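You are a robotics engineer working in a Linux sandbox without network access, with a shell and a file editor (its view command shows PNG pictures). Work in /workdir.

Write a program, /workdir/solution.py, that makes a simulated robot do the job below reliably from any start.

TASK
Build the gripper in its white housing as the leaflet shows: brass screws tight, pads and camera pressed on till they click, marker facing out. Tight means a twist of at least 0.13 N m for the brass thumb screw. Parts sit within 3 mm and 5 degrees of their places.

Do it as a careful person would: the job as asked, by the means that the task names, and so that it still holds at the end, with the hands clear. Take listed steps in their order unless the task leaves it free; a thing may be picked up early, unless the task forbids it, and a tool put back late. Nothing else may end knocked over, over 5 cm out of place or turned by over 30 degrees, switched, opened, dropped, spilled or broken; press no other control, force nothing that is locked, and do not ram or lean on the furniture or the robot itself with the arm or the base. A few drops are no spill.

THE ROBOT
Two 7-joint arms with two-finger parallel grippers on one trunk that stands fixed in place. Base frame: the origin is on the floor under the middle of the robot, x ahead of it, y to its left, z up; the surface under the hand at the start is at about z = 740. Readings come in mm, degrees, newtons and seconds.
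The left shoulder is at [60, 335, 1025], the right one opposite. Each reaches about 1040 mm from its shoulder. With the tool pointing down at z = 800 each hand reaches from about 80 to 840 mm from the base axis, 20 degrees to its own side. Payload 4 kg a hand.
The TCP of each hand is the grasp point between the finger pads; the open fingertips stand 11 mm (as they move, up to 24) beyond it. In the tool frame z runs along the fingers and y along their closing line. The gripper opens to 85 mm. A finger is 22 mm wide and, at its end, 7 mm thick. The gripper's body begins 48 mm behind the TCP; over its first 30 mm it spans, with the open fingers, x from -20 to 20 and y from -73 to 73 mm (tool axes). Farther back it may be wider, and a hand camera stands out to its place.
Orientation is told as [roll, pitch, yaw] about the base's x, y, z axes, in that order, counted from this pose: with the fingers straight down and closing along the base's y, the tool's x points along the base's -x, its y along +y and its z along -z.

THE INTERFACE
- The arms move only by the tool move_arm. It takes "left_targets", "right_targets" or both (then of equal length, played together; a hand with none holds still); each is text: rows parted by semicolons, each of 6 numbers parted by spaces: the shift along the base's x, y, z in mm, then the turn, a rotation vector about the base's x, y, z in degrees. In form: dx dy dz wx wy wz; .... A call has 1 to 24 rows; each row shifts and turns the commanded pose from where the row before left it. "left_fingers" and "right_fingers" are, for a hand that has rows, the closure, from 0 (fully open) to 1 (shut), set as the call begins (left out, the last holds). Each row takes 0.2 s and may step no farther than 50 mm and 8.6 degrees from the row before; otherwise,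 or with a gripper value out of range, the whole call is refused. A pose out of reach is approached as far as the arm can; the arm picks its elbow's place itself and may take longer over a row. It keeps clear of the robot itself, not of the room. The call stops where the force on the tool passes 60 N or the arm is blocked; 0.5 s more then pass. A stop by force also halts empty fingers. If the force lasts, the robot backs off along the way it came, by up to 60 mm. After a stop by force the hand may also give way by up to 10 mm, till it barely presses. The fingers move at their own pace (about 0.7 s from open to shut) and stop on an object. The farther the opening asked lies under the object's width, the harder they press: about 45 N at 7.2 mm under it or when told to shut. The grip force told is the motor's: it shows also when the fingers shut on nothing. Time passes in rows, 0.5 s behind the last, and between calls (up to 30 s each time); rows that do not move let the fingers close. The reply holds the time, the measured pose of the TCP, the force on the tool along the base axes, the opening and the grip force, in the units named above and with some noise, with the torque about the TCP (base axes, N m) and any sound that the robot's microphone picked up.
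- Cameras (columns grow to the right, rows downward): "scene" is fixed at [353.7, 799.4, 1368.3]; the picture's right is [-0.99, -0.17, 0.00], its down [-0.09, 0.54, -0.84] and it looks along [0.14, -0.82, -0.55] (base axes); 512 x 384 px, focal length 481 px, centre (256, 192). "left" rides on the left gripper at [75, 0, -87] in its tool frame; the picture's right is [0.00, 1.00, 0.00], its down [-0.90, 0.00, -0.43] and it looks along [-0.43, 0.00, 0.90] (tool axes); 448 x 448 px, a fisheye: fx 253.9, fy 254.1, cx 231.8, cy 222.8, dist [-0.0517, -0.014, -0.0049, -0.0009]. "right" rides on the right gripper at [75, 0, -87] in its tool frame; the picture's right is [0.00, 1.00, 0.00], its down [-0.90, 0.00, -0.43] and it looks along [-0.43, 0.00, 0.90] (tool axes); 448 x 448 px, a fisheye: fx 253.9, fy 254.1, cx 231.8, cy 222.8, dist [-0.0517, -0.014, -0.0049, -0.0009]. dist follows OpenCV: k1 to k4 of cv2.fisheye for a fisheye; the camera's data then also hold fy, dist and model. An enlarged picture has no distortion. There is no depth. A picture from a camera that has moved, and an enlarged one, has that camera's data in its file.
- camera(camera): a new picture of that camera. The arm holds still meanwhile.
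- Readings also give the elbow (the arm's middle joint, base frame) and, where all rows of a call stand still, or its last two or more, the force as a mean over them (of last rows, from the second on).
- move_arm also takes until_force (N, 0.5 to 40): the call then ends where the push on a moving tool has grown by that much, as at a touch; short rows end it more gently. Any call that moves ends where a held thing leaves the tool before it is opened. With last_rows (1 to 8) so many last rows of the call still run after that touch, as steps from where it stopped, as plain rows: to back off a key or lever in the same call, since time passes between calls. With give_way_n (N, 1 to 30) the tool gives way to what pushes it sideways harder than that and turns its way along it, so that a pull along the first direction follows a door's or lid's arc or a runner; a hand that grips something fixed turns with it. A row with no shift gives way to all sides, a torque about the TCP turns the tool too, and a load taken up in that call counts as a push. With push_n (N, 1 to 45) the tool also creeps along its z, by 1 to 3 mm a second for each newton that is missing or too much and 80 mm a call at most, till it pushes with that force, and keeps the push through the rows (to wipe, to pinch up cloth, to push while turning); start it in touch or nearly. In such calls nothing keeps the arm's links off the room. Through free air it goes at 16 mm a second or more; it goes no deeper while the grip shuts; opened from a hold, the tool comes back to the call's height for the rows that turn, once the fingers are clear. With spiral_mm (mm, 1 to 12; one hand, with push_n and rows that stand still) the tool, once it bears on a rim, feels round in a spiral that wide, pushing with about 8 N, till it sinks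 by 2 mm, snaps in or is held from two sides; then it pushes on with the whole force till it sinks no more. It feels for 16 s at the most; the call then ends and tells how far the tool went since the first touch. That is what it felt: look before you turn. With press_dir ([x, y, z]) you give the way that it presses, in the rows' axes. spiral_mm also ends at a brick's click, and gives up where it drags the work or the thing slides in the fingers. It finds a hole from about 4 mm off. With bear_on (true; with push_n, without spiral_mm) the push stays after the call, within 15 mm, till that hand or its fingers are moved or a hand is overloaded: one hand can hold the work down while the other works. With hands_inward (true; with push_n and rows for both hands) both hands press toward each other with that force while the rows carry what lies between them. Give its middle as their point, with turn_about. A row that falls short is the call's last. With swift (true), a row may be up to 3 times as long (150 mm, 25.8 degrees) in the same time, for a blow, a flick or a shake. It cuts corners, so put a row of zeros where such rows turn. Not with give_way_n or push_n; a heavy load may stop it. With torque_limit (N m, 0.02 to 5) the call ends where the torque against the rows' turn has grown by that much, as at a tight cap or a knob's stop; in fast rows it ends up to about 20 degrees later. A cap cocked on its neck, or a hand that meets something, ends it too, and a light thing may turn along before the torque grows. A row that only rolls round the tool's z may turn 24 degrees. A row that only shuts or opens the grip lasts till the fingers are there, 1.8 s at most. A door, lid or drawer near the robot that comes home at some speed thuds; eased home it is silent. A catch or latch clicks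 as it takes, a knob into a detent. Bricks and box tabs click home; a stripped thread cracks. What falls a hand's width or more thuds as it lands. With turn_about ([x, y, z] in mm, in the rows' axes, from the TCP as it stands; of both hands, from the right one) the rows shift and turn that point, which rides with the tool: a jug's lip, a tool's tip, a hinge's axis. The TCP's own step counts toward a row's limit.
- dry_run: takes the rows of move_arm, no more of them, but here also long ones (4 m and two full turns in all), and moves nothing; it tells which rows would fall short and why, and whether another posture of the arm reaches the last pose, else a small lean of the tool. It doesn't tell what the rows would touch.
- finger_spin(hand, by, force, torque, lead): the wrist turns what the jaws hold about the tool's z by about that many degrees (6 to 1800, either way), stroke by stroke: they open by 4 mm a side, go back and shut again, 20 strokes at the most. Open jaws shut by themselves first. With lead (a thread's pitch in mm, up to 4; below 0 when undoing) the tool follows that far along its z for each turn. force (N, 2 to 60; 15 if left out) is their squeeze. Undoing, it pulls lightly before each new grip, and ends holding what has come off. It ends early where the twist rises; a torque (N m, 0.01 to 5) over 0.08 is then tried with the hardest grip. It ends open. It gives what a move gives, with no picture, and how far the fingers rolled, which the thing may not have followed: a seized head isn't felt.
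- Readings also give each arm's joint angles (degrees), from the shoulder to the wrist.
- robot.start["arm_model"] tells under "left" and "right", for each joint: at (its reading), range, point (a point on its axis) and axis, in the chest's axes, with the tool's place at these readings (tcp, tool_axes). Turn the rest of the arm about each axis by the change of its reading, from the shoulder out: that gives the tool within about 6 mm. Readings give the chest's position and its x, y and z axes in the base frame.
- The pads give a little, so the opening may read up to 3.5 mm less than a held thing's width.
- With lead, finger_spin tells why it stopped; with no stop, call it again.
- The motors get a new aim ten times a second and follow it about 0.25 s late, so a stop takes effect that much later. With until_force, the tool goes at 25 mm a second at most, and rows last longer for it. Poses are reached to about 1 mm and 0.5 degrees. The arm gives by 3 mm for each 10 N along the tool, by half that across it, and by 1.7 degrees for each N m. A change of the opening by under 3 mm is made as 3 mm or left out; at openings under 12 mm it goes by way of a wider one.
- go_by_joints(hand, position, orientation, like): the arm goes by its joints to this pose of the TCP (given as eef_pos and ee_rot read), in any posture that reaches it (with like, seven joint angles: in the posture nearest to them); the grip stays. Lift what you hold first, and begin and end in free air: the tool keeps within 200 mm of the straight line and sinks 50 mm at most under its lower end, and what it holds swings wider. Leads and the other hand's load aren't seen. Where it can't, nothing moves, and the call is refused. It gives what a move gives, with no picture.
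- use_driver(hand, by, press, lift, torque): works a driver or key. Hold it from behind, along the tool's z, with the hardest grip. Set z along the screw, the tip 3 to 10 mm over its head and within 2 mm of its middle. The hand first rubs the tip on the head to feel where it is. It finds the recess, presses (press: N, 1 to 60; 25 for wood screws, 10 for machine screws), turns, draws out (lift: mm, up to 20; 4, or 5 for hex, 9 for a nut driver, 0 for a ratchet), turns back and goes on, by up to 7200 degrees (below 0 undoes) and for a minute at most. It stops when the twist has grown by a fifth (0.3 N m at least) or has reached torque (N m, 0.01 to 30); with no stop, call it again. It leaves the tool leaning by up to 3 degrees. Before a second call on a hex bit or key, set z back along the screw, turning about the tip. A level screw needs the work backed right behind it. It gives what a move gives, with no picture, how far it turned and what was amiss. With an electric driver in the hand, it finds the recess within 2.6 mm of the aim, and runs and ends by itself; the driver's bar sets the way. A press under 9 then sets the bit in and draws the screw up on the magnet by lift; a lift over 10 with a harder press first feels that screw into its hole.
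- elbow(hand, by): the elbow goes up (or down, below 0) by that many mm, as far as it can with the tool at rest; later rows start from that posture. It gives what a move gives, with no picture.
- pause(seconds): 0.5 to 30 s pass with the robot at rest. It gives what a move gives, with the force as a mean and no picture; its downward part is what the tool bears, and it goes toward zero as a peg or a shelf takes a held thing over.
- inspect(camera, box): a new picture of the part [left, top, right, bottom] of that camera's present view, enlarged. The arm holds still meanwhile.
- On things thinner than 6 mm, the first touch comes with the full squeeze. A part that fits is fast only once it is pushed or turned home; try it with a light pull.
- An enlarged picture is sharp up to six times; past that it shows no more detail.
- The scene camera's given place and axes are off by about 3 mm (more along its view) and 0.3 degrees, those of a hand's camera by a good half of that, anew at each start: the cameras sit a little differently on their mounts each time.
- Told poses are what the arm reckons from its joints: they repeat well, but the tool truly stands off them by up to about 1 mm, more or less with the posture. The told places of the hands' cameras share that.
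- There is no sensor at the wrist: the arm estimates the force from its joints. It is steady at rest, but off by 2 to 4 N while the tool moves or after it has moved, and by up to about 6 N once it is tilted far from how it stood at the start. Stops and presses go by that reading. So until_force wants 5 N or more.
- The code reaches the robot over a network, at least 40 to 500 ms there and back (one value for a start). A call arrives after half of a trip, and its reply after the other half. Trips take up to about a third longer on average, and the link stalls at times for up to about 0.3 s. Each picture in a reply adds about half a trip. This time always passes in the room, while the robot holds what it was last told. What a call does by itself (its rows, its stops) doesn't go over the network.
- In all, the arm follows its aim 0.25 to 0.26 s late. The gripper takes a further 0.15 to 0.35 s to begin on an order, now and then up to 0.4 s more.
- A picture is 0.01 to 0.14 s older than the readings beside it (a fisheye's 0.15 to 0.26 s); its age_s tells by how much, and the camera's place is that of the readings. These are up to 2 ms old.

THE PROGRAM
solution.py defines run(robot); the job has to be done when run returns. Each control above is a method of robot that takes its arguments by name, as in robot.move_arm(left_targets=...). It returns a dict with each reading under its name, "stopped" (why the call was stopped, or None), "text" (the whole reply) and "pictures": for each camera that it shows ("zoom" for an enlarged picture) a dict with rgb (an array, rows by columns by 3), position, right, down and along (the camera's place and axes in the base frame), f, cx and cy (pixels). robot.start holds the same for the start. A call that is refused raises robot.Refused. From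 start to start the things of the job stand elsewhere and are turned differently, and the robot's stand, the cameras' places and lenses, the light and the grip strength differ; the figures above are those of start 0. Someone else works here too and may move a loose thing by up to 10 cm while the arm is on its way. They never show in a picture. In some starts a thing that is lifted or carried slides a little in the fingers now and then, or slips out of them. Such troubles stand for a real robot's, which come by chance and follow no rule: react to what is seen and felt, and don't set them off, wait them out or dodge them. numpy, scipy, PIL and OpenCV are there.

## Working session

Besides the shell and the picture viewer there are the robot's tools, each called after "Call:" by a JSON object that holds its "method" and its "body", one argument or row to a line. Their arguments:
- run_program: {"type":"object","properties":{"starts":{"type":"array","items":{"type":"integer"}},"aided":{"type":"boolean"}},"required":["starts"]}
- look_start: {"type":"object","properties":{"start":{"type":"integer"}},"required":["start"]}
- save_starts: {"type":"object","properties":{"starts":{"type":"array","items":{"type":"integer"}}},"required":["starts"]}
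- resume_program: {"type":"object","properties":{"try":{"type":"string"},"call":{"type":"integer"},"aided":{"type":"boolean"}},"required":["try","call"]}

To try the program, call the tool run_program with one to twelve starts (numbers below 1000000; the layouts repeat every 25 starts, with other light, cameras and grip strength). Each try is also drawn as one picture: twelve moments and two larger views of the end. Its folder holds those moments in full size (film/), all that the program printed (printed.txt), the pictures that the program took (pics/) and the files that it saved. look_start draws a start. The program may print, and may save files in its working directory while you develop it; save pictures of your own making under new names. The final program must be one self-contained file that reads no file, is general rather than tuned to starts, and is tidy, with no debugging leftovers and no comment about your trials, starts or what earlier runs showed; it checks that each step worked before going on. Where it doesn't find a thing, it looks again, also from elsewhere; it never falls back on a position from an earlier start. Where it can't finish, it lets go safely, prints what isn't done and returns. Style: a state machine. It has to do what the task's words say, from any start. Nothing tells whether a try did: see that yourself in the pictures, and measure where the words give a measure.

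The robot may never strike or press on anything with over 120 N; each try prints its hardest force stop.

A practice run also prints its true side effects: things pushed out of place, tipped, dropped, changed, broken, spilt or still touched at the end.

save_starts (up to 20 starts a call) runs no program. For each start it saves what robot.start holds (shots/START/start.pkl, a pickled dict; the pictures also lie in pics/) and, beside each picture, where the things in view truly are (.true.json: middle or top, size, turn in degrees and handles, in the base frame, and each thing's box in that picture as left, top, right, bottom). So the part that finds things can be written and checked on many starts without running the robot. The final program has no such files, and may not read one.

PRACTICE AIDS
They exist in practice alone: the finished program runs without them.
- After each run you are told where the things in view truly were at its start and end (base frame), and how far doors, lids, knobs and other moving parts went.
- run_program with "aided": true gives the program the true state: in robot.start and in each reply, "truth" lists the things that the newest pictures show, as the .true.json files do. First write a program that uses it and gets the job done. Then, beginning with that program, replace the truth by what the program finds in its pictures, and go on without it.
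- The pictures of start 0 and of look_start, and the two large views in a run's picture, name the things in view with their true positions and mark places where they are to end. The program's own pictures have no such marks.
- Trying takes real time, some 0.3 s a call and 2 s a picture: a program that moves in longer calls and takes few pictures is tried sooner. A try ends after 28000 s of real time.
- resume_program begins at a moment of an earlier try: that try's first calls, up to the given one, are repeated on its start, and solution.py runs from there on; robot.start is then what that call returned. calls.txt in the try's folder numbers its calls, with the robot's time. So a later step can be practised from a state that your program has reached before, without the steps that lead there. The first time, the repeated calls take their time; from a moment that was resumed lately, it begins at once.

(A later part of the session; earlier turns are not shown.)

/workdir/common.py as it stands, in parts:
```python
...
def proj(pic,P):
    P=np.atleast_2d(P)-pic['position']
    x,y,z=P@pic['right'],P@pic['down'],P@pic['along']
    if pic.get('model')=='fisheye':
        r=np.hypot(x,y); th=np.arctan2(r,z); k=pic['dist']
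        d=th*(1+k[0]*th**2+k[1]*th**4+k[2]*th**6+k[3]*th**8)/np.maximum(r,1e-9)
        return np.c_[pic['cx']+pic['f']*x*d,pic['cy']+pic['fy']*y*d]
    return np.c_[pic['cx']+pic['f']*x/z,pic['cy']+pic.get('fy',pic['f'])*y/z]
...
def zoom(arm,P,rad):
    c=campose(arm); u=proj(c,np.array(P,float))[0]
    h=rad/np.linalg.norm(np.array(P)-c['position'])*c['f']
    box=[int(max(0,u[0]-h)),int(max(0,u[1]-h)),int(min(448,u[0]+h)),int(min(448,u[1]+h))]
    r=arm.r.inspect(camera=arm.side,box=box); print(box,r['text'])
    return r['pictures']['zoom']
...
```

View /workdir/my/m0.png

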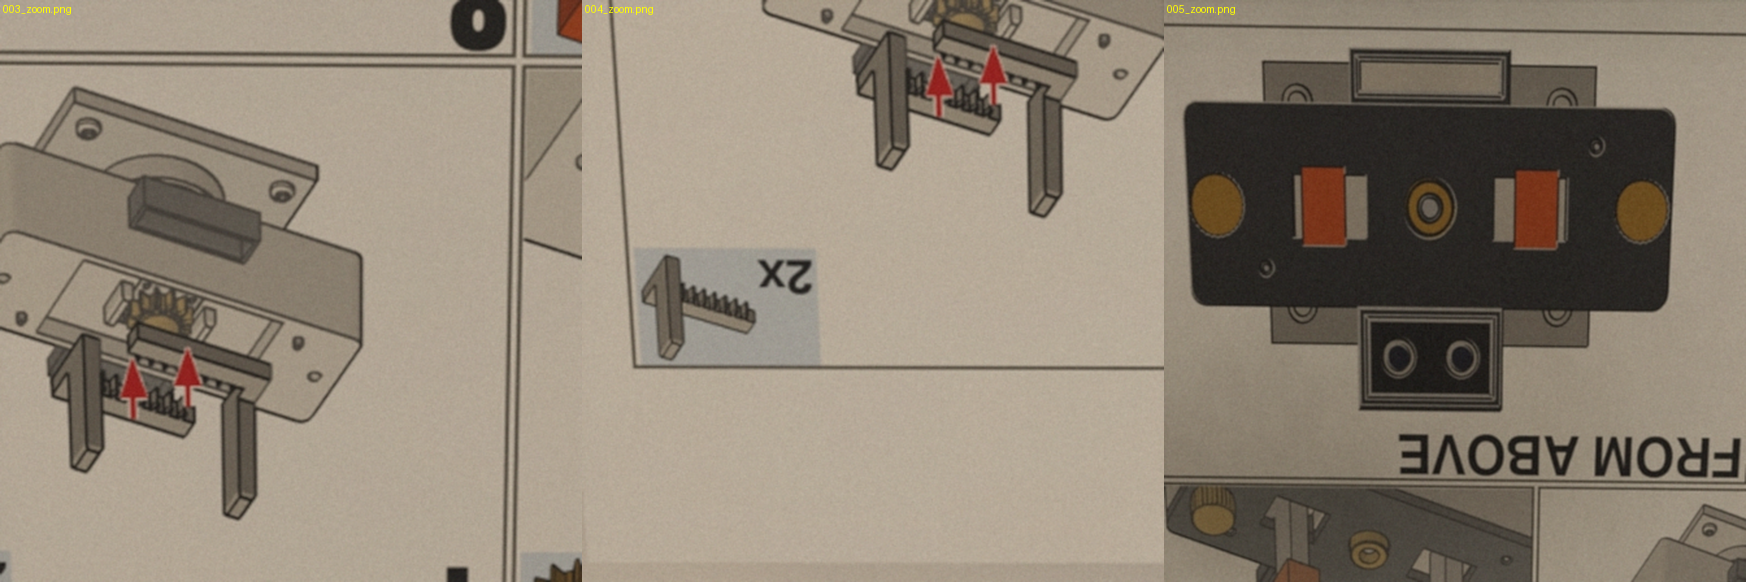

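View /workdir/my/m1.png

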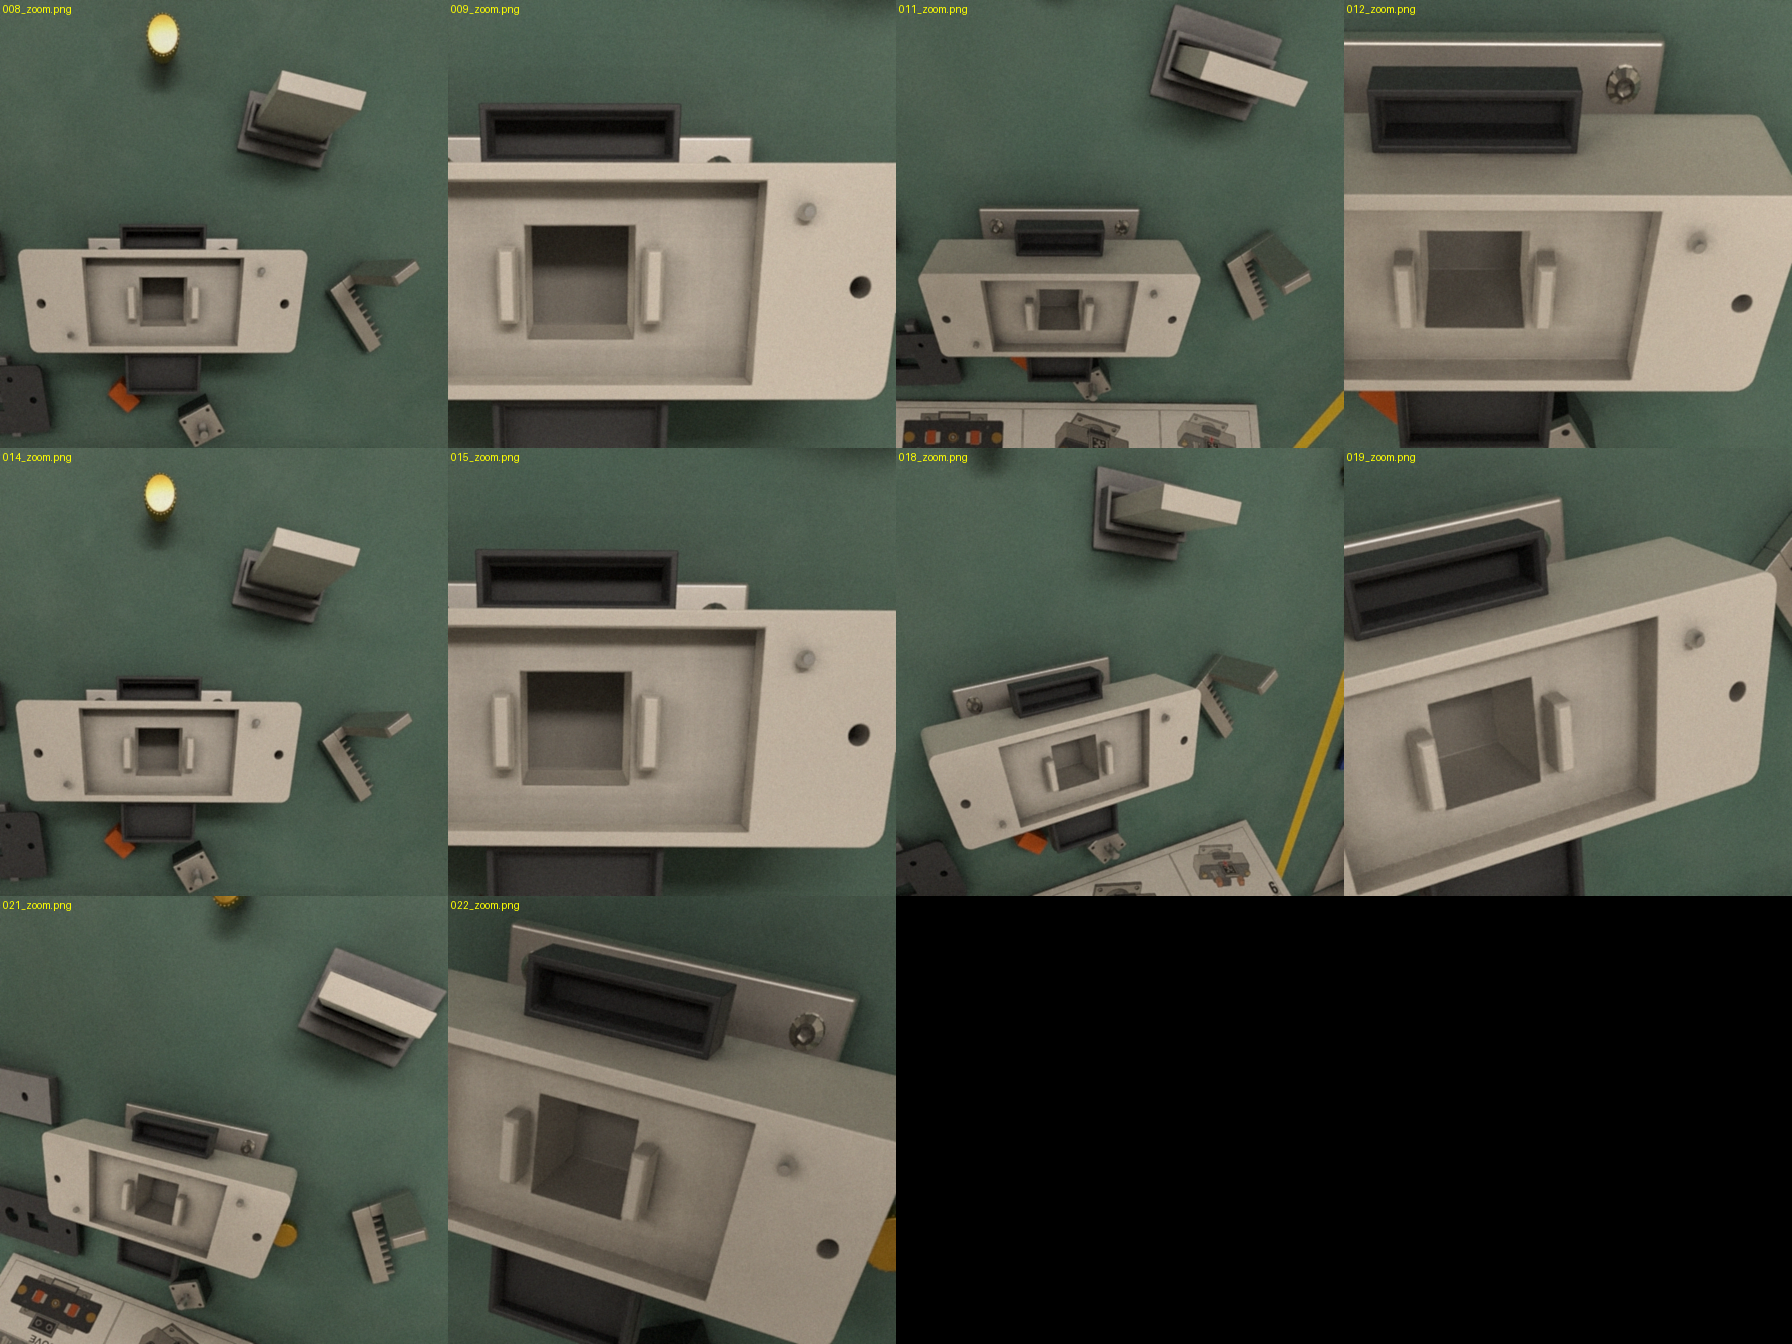

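View /workdir/my/m2.png

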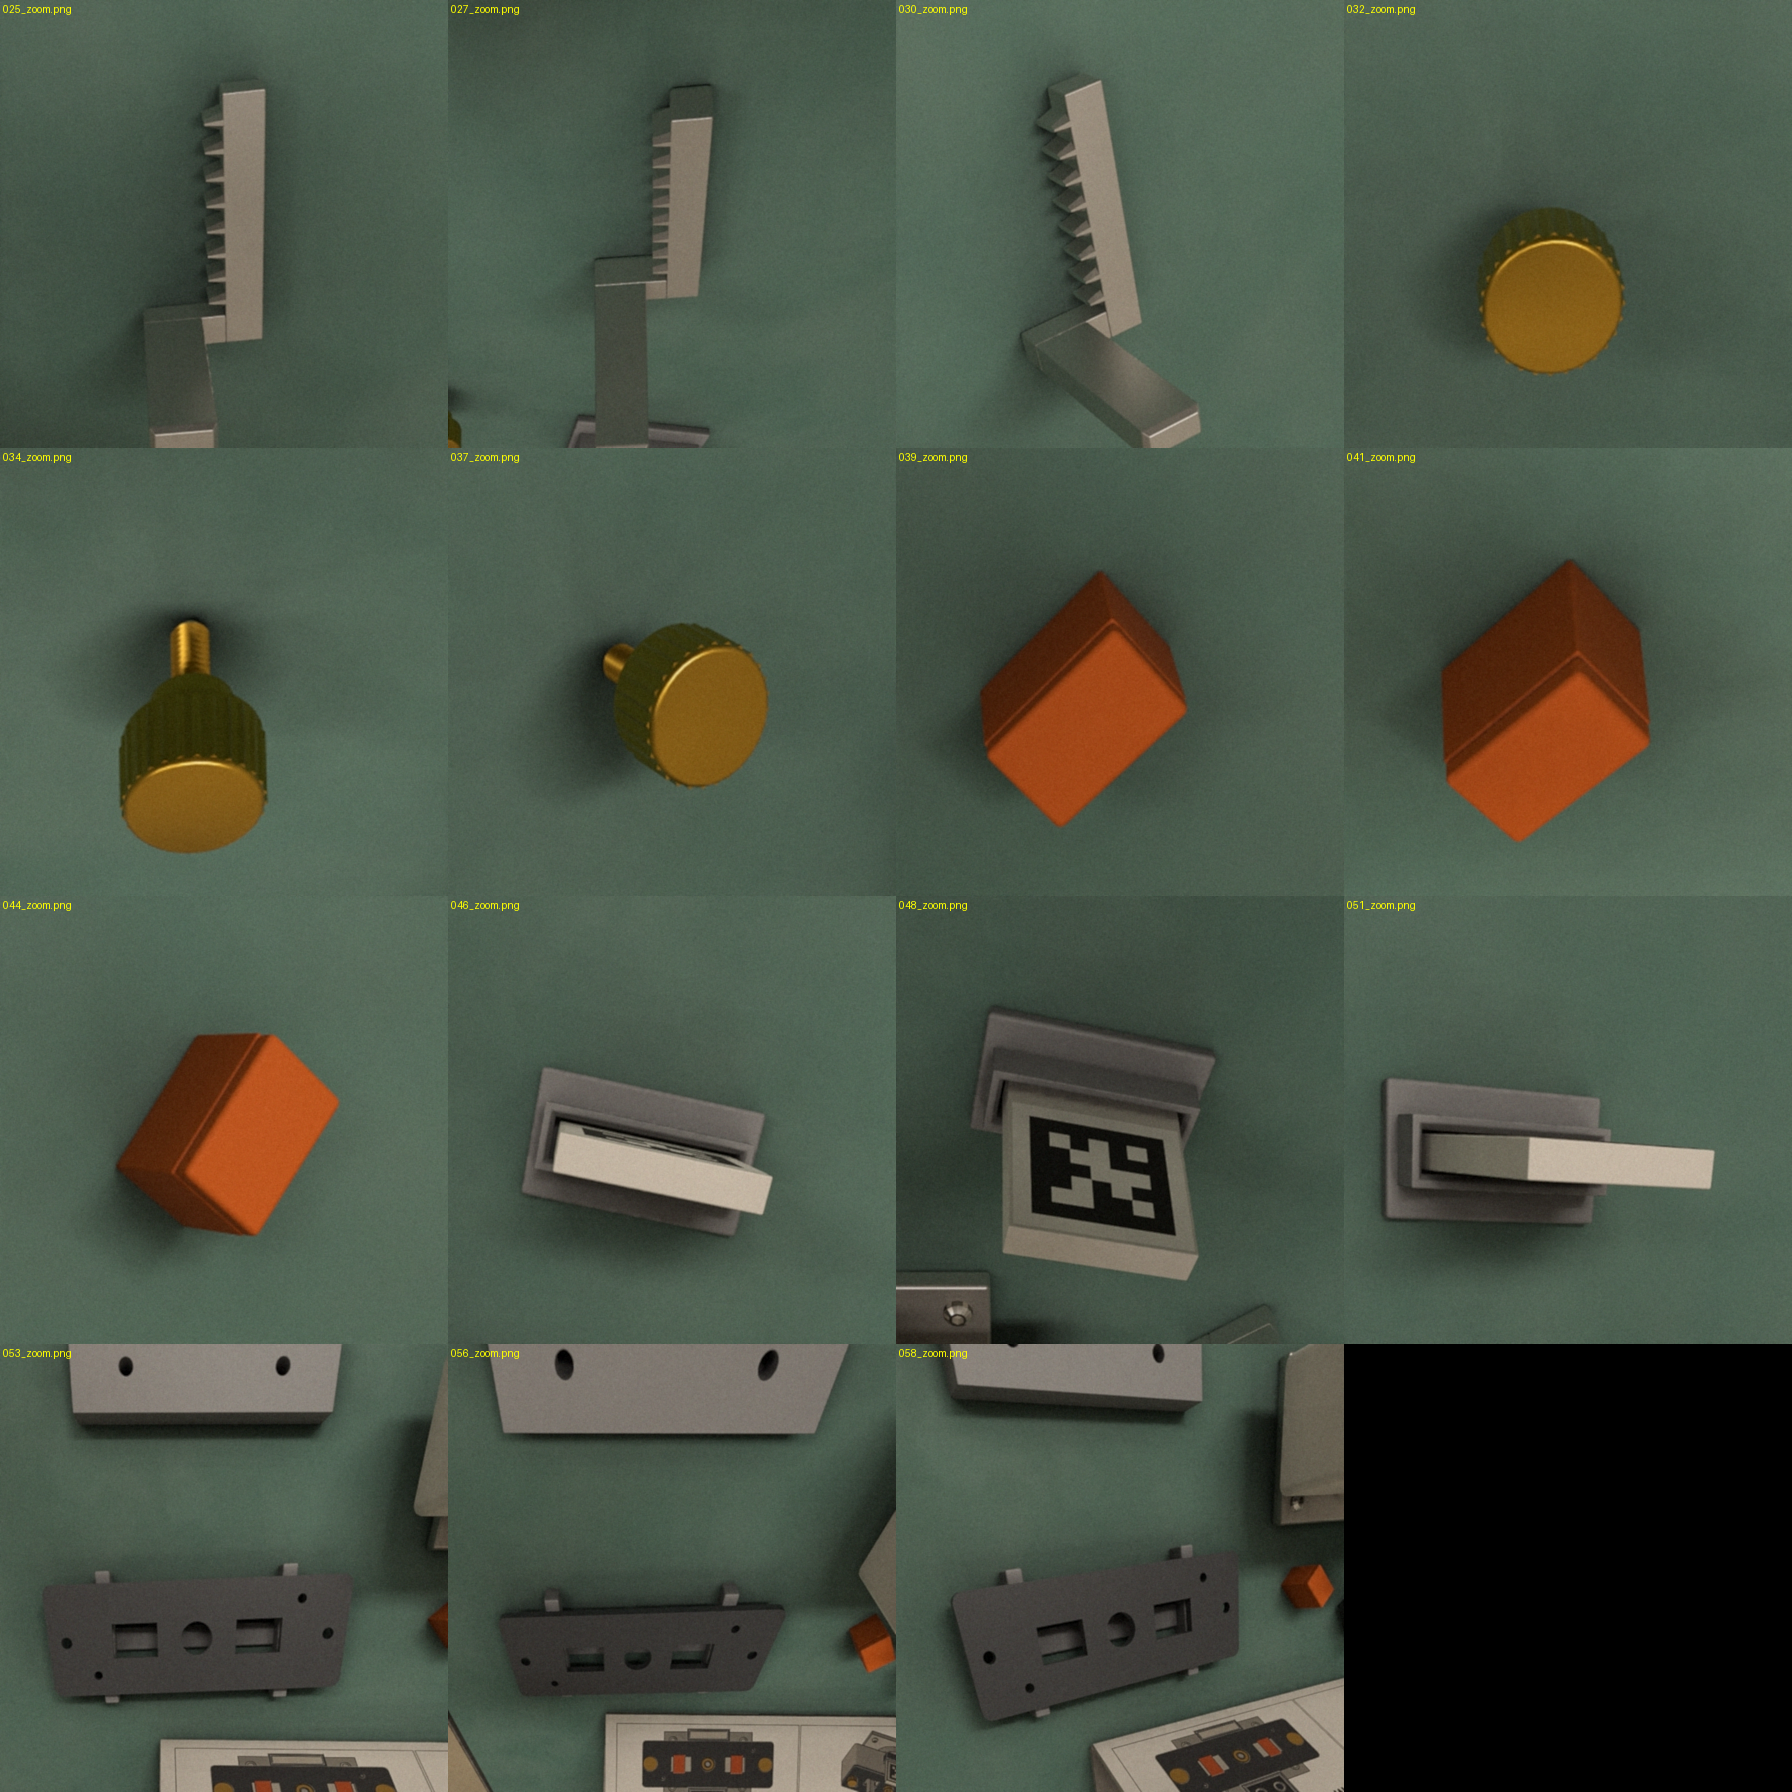

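View /workdir/my/m3.png

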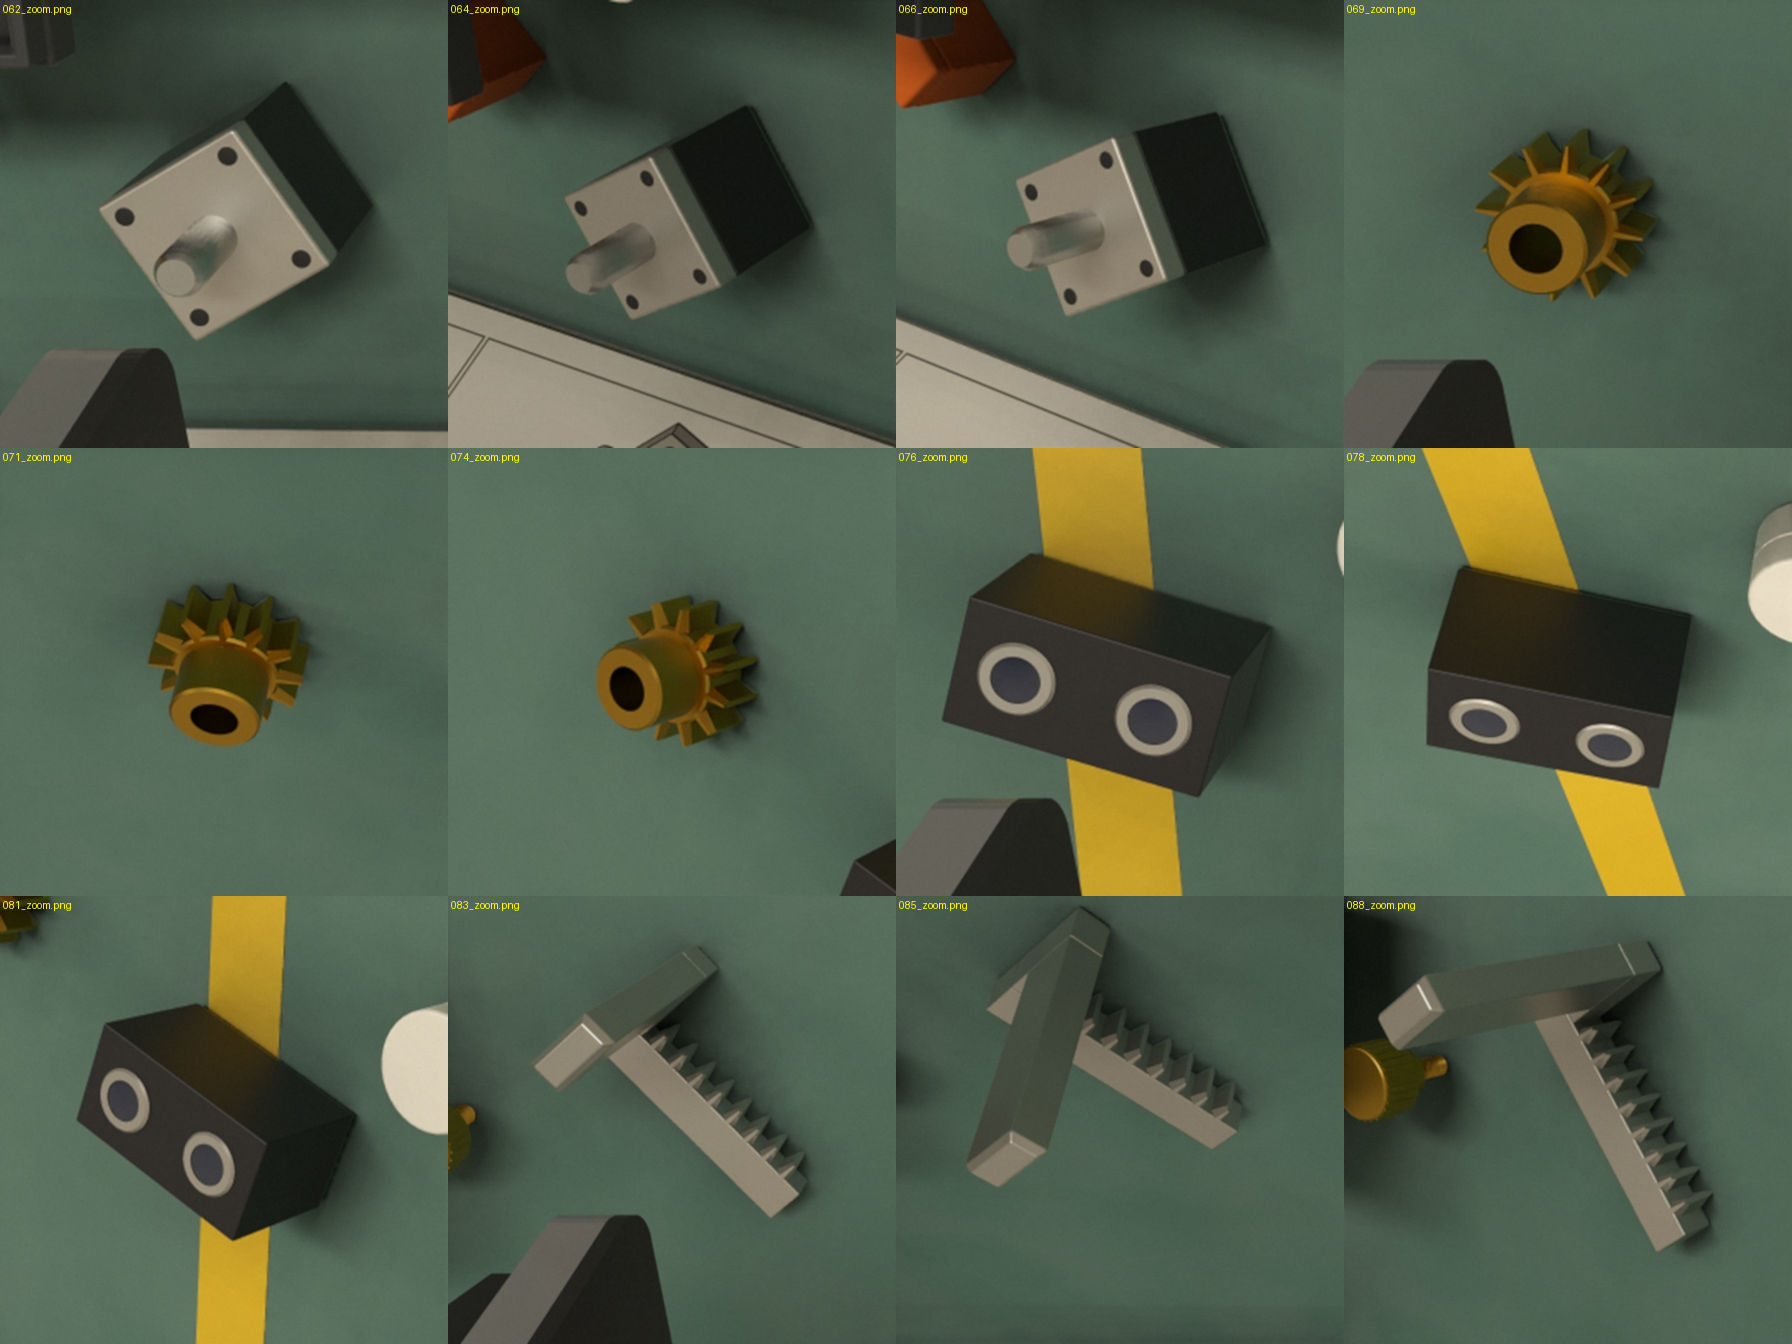

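```bash
cd /workdir; cat > tools.py <<'EOF'
import json, glob, numpy as np, cv2
from PIL import Image
from common import proj
def load(path):
    path=path.replace('.png','')
    d=json.load(open(path+'.json'))
    for k in ('position','right','down','along'): d[k]=np.array(d[k],float)
    d['rgb']=np.array(Image.open(path+'.png').convert('RGB')); d['name']=path.split('/')[-1]
    return d
def ray(p,u,v):
    d=p['right']*(u-p['cx'])/p['f']+p['down']*(v-p['cy'])/p['f']+p['along']; return d/np.linalg.norm(d)
def tri(obs):
    A=np.zeros((3,3)); b=np.zeros(3)
    for p,u,v in obs:
        d=ray(p,u,v); M=np.eye(3)-np.outer(d,d); A+=M; b+=M@p['position']
    X=np.linalg.solve(A,b)
    return X,[np.round(proj(p,X)[0]-[u,v],1).tolist() for p,u,v in obs]
def ortho(p,c,z,half,res=0.2,yaw=0,grid=10,gain=1.0):
    hx,hy=half if hasattr(half,'__len__') else (half,half)
    a=np.arange(-hx,hx,res); b=np.arange(hy,-hy,-res)
    A,B=np.meshgrid(a,b); cs,sn=np.cos(np.radians(yaw)),np.sin(np.radians(yaw))
    P=np.stack([c[0]+cs*A-sn*B,c[1]+sn*A+cs*B,np.full_like(A,z)],-1).reshape(-1,3)
    uv=proj(p,P).reshape(A.shape+(2,)).astype(np.float32)
    im=cv2.remap(p['rgb'],uv[...,0],uv[...,1],cv2.INTER_CUBIC)
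    im=np.clip(im*gain,0,255).astype(np.uint8)
    if grid:
        o=im.copy()
        for g in np.arange(-200,200,grid):
            x=int(round((g+hx)/res)); y=int(round((hy-g)/res))
            cv2.line(o,(x,0),(x,im.shape[0]),(0,255,255),1); cv2.line(o,(0,y),(im.shape[1],y),(0,255,255),1)
        im=cv2.addWeighted(im,.75,o,.25,0)
        for g in np.arange(-200,200,grid):
            x=int(round((g+hx)/res)); y=int(round((hy-g)/res))
            cv2.putText(im,'%g'%g,(x+1,10),0,.35,(255,255,0)); cv2.putText(im,'%g'%g,(0,y-1),0,.35,(255,255,0))
    return im
def tile(ims,out,cols=3):
    h=max(i.shape[0] for i in ims); w=max(i.shape[1] for i in ims)
    W=np.zeros((h*((len(ims)+cols-1)//cols),w*cols,3),np.uint8)
    for k,i in enumerate(ims): W[h*(k//cols):h*(k//cols)+i.shape[0],w*(k%cols):w*(k%cols)+i.shape[1]]=i
    Image.fromarray(W).save(out)
EOF
cat runs/005_start0/pics/009_zoom.json; echo; python3 -c "
from tools import *
P={int(f.split('/')[-1][:3]):load(f) for f in glob.glob('runs/005_start0/pics/*zoom.png')}
o=lambda k,u,v:(P[k],u%448,v%448)
print('hole+',tri([o(9,860,287),o(12,1742,303),o(19,1737,691),o(22,827,1248)]))
print('hole-',tri([o(8,41,303),o(11,946,319),o(18,965,803),o(21,57,1178)]))
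print('pin+',tri([o(9,808,211),o(12,1700,244),o(19,1698,638),o(22,785,1167)]))
print('cav',tri([o(9,767,180),o(12,1662,211),o(19,1658,617),o(22,755,1123)]))
print('pocket',tri([o(9,636,225),o(12,1523,231),o(19,1531,677),o(22,639,1120)]))
print('pocket',tri([o(9,524,225),o(12,1420,231),o(19,1428,704),o(22,540,1094)]))
print('pocket floor',tri([o(12,1521,269),o(19,1497,750),o(22,611,1160)]))
print('slot',tri([o(9,681,104),o(12,1582,88),o(19,1543,535),o(22,725,1003)]))
print('slot',tri([o(9,480,104),o(12,1369,88),o(22,526,958)]))
print('tray',tri([o(8,201,393),o(11,1090,381),o(21,172,1279)]))
print('rib',tri([o(9,654,321),o(12,1544,327),o(19,1567,770),o(22,629,1219)]))
"
```

```text
{"position": [597.7, -21.3, 1046.9], "right": [-0.0005, 1.0, 0.0046], "down": [0.9211, -0.0014, 0.3893], "along": [0.3893, 0.0044, -0.9211], "f": 856.6, "cx": 136.4, "cy": 566.4, "age_s": 0.255}
hole+ (array([617.28865832,  50.87663679, 816.32044562]), [[0.8, 0.2], [-0.4, -1.8], [0.8, 2.6], [-0.0, -1.4]])
hole- (array([616.9814471 , -93.56976943, 815.46351501]), [[-0.2, 1.1], [-0.5, -1.9], [1.7, 0.7], [-0.6, -0.2]])
pin+ (array([599.09120962,  34.93006112, 819.45798569]), [[1.2, -0.4], [-0.6, -1.4], [0.3, 3.2], [0.3, -1.7]])
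cav (array([592.24679389,  24.69935398, 816.51533456]), [[0.5, 0.3], [-0.1, -1.2], [0.5, 1.8], [-0.2, -1.1]])
pocket (array([602.86405755,  -7.18959899, 805.68859664]), [[-1.9, 0.8], [5.1, -1.6], [-0.4, 2.8], [-1.8, -2.2]])
pocket (array([602.78712549, -35.76967144, 806.02436642]), [[0.8, 0.5], [0.0, -1.4], [1.0, 3.6], [-0.3, -2.5]])
pocket floor (array([620.97815965, -12.8715924 , 796.17095721]), [[-17.3, 4.8], [7.4, -9.5], [7.6, 4.4]])
slot (array([574.20323507,   5.54746879, 791.99417393]), [[0.9, 3.6], [1.2, 1.7], [0.3, -0.9], [-1.5, -5.0]])
slot (array([573.74868151, -47.29770637, 795.15376526]), [[-0.1, 0.2], [-0.3, 4.0], [1.5, -3.6]])
tray (array([673.08692943,   3.68556638, 811.23950876]), [[0.1, -0.5], [-0.0, -1.5], [-0.7, 1.7]])
rib (array([626.20554466,  -1.98619655, 814.42110047]), [[-0.3, 1.0], [-0.4, -1.1], [1.7, 2.0], [0.3, -2.2]])
```

```bash
cd /workdir; python3 -c "
from tools import *
P={int(f.split('/')[-1][:3]):load(f) for f in glob.glob('runs/005_start0/pics/*zoom.png')}
c=(617.1,-21.3)
ims=[ortho(P[k],c,816,(62,86),0.2) for k in (8,11)]
ims+=[ortho(P[k],(699,-199),757,(45,86),0.2,yaw=2,gain=2) for k in (53,)]
tile(ims,'my/m.png',3)
"
```

```text
(no output)
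```

View /workdir/my/m.png

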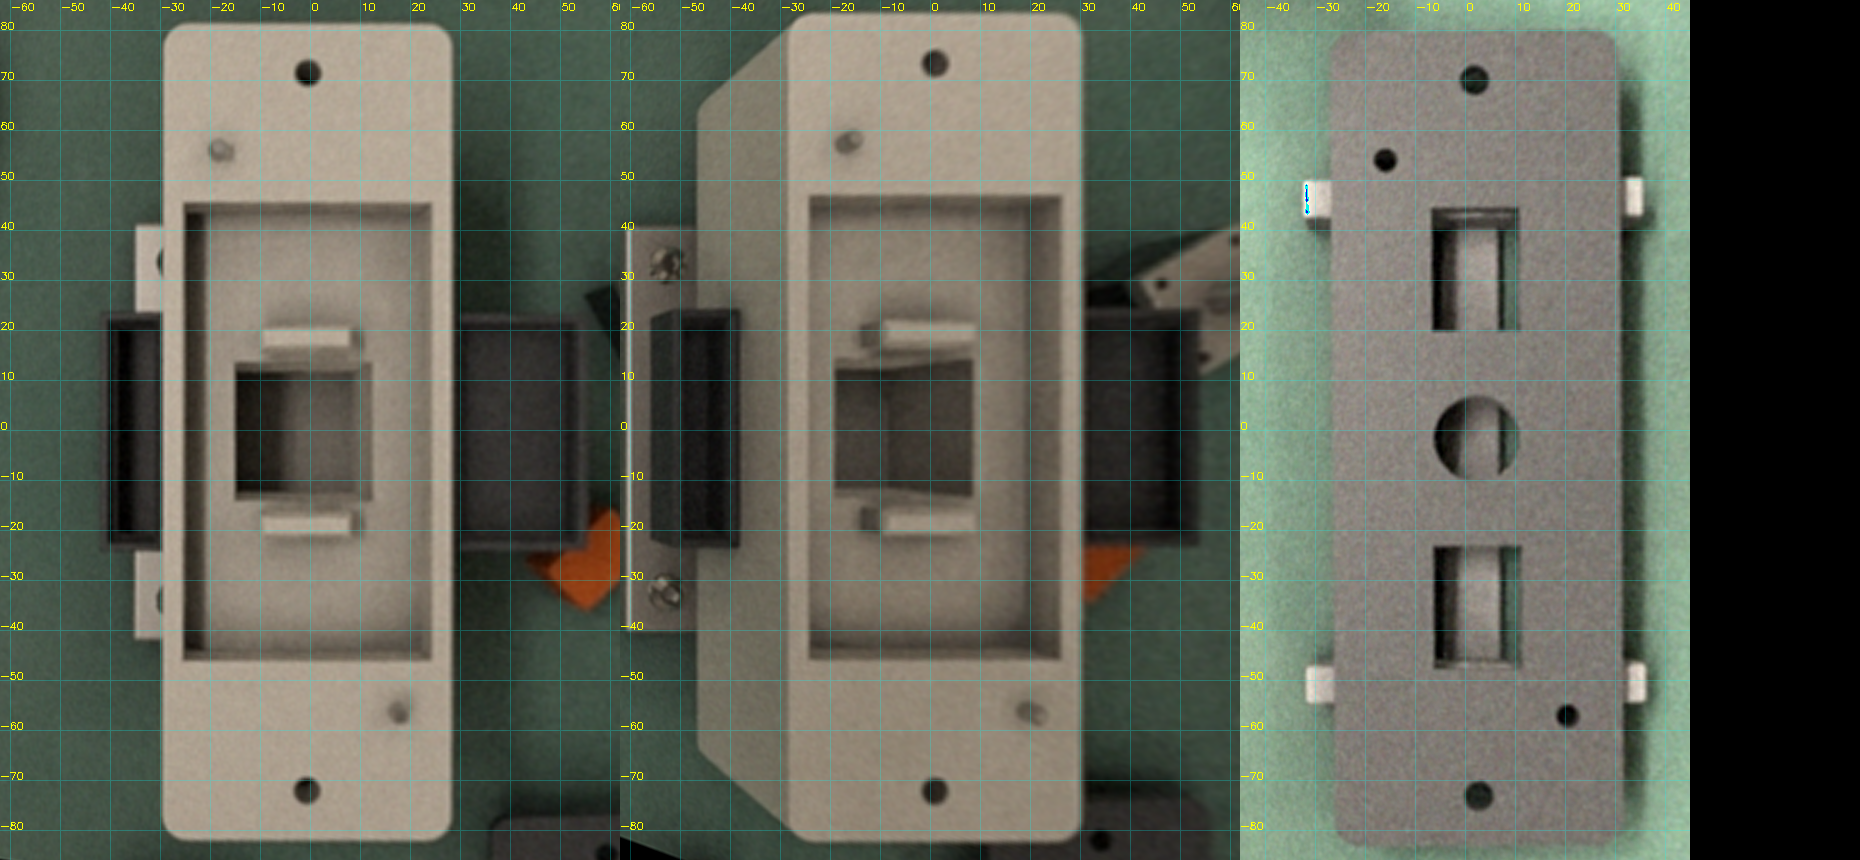

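```bash
cd /workdir; python3 -c "
from tools import *
P={int(f.split('/')[-1][:3]):load(f) for f in glob.glob('runs/005_start0/pics/*zoom.png')}
o=lambda k,u,v:(P[k],u%448,v%448)
np.set_printoptions(precision=1,suppress=True)
def t(n,*a): print(n,*tri([o(*x) for x in a]))
t('motor dot',(62,227,156),(64,647,178),(66,1106,160))
t('motor dot',(62,301,259),(64,699,276),(66,1146,268))
t('motor dot',(62,199,317),(64,632,302),(66,1070,296))
t('motor tip',(62,174,276),(64,579,277),(66,1020,248))
t('motor foot',(62,373,206),(64,812,227),(66,1268,243))
t('pinion',(69,1535,249),(71,214,719),(74,627,689))
t('cam lens',(76,1016,679),(78,1484,721),(81,123,1100))
t('cam corner',(76,1229,677),(78,1672,716),(81,266,1143))
t('cam foot',(76,1271,626),(78,1692,615),(81,357,1116))
t('jaw tip',(25,265,89),(27,713,117),(30,1102,81))
t('jaw tip2',(25,223,92),(27,671,120),(30,1064,95))
t('jaw heel',(25,262,337),(27,698,295),(30,1141,322))
t('jaw L tip',(83,770,1217),(85,1212,1148),(88,1656,1251))
t('jaw L post',(83,583,1016),(85,1012,1131),(88,1424,978))
t('jaw L post2',(83,556,1089),(85,998,1187),(88,1397,1049))
t('screw top',(32,1553,307),(34,194,807),(37,709,716))
t('screw foot',(34,190,632),(37,618,661))
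t('pad',(39,1115,629),(41,1580,672),(44,274,1035))
t('marker',(46,553,1172),(48,1003,1252),(51,1528,1137))
ims=[ortho(P[62],(714,12),773,22,0.1,yaw=-60,grid=5),ortho(P[69],(494,233),761,22,0.1,yaw=-41,grid=5),ortho(P[69],(494,233),750,22,0.1,yaw=-41,grid=5),ortho(P[76],(526,306),766,22,0.1,yaw=-108,grid=5)]
ims+=[ortho(P[32],(472,-20),766,22,0.1,grid=5),ortho(P[39],(424,-153),762,22,0.1,yaw=45,grid=5),ortho(P[88],(624,140),806,(22,22),0.1,yaw=-140,grid=5)]
tile(ims,'my/m.png',4)
ims=[ortho(P[25],(375,55),750,(40,22),0.1,yaw=6,grid=5),ortho(P[83],(624,140),750,(40,22),0.1,yaw=-140,grid=5),ortho(P[88],(624,140),806,(40,22),0.1,yaw=-140,grid=5),ortho(P[51],(510,63),754,(40,22),0.1,yaw=-101,grid=5)]
tile(ims,'my/m1.png',2)
"
```

```text
motor dot [699.9  14.2 773.1] [[-0.1, 0.2], [0.9, 0.1], [-1.0, -0.6]]
motor dot [718.2  25.1 773.5] [[-0.1, -0.1], [1.1, 0.1], [-1.2, -0.3]]
motor dot [728.9   6.7 773.4] [[0.1, 0.2], [1.1, -0.3], [-1.4, -0.1]]
motor tip [714.4  10.2 790.2] [[0.4, -0.0], [0.7, -0.8], [-1.4, 0.6]]
motor foot [719.7  29.5 742.3] [[0.1, -0.9], [0.8, -0.5], [-1.3, 1.1]]
pinion [495.8 230.5 759.8] [[0.1, -0.7], [-1.8, 2.0], [2.1, -0.4]]
cam lens [523.2 292.8 766.6] [[0.1, -2.2], [-2.1, 2.3], [2.1, 1.0]]
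cam corner [523.2 326.6 765.5] [[1.1, -2.2], [-3.1, 2.4], [2.3, 1.0]]
cam foot [523.6 326.8 739.5] [[0.7, -0.9], [-1.9, 1.4], [1.3, 0.3]]
jaw tip [343.6  65.7 752.8] [[-6.2, 1.9], [1.6, -4.5], [5.6, 0.6]]
jaw tip2 [344.3  55.8 752.7] [[-7.2, 2.3], [1.7, -5.2], [6.6, 0.6]]
jaw heel [403.3  71.4 753.4] [[-5.5, 1.4], [0.7, -3.9], [5.8, 0.5]]
jaw L tip [660.7 146.  748.2] [[-5.7, -4.1], [1.5, 4.0], [5.3, 1.8]]
jaw L post [592.2 130.  803.7] [[-5.2, -4.4], [0.5, 4.4], [6.0, 2.0]]
jaw L post2 [607.5 123.  804.2] [[-5.8, -2.4], [2.9, 2.2], [3.7, 0.8]]
screw top [474.3 -22.3 765.8] [[-2.2, -11.6], [2.3, -2.0], [4.2, 12.1]]
screw foot [472.1 -23.1 742.9] [[-1.0, -1.5], [1.5, 0.3]]
pad [ 412.2 -153.3  763.7] [[13.9, -1.5], [-8.7, 6.3], [-6.2, -2.4]]
marker [509.1  37.4 805.1] [[-5.2, -17.8], [-0.4, -4.6], [10.2, 22.2]]
```

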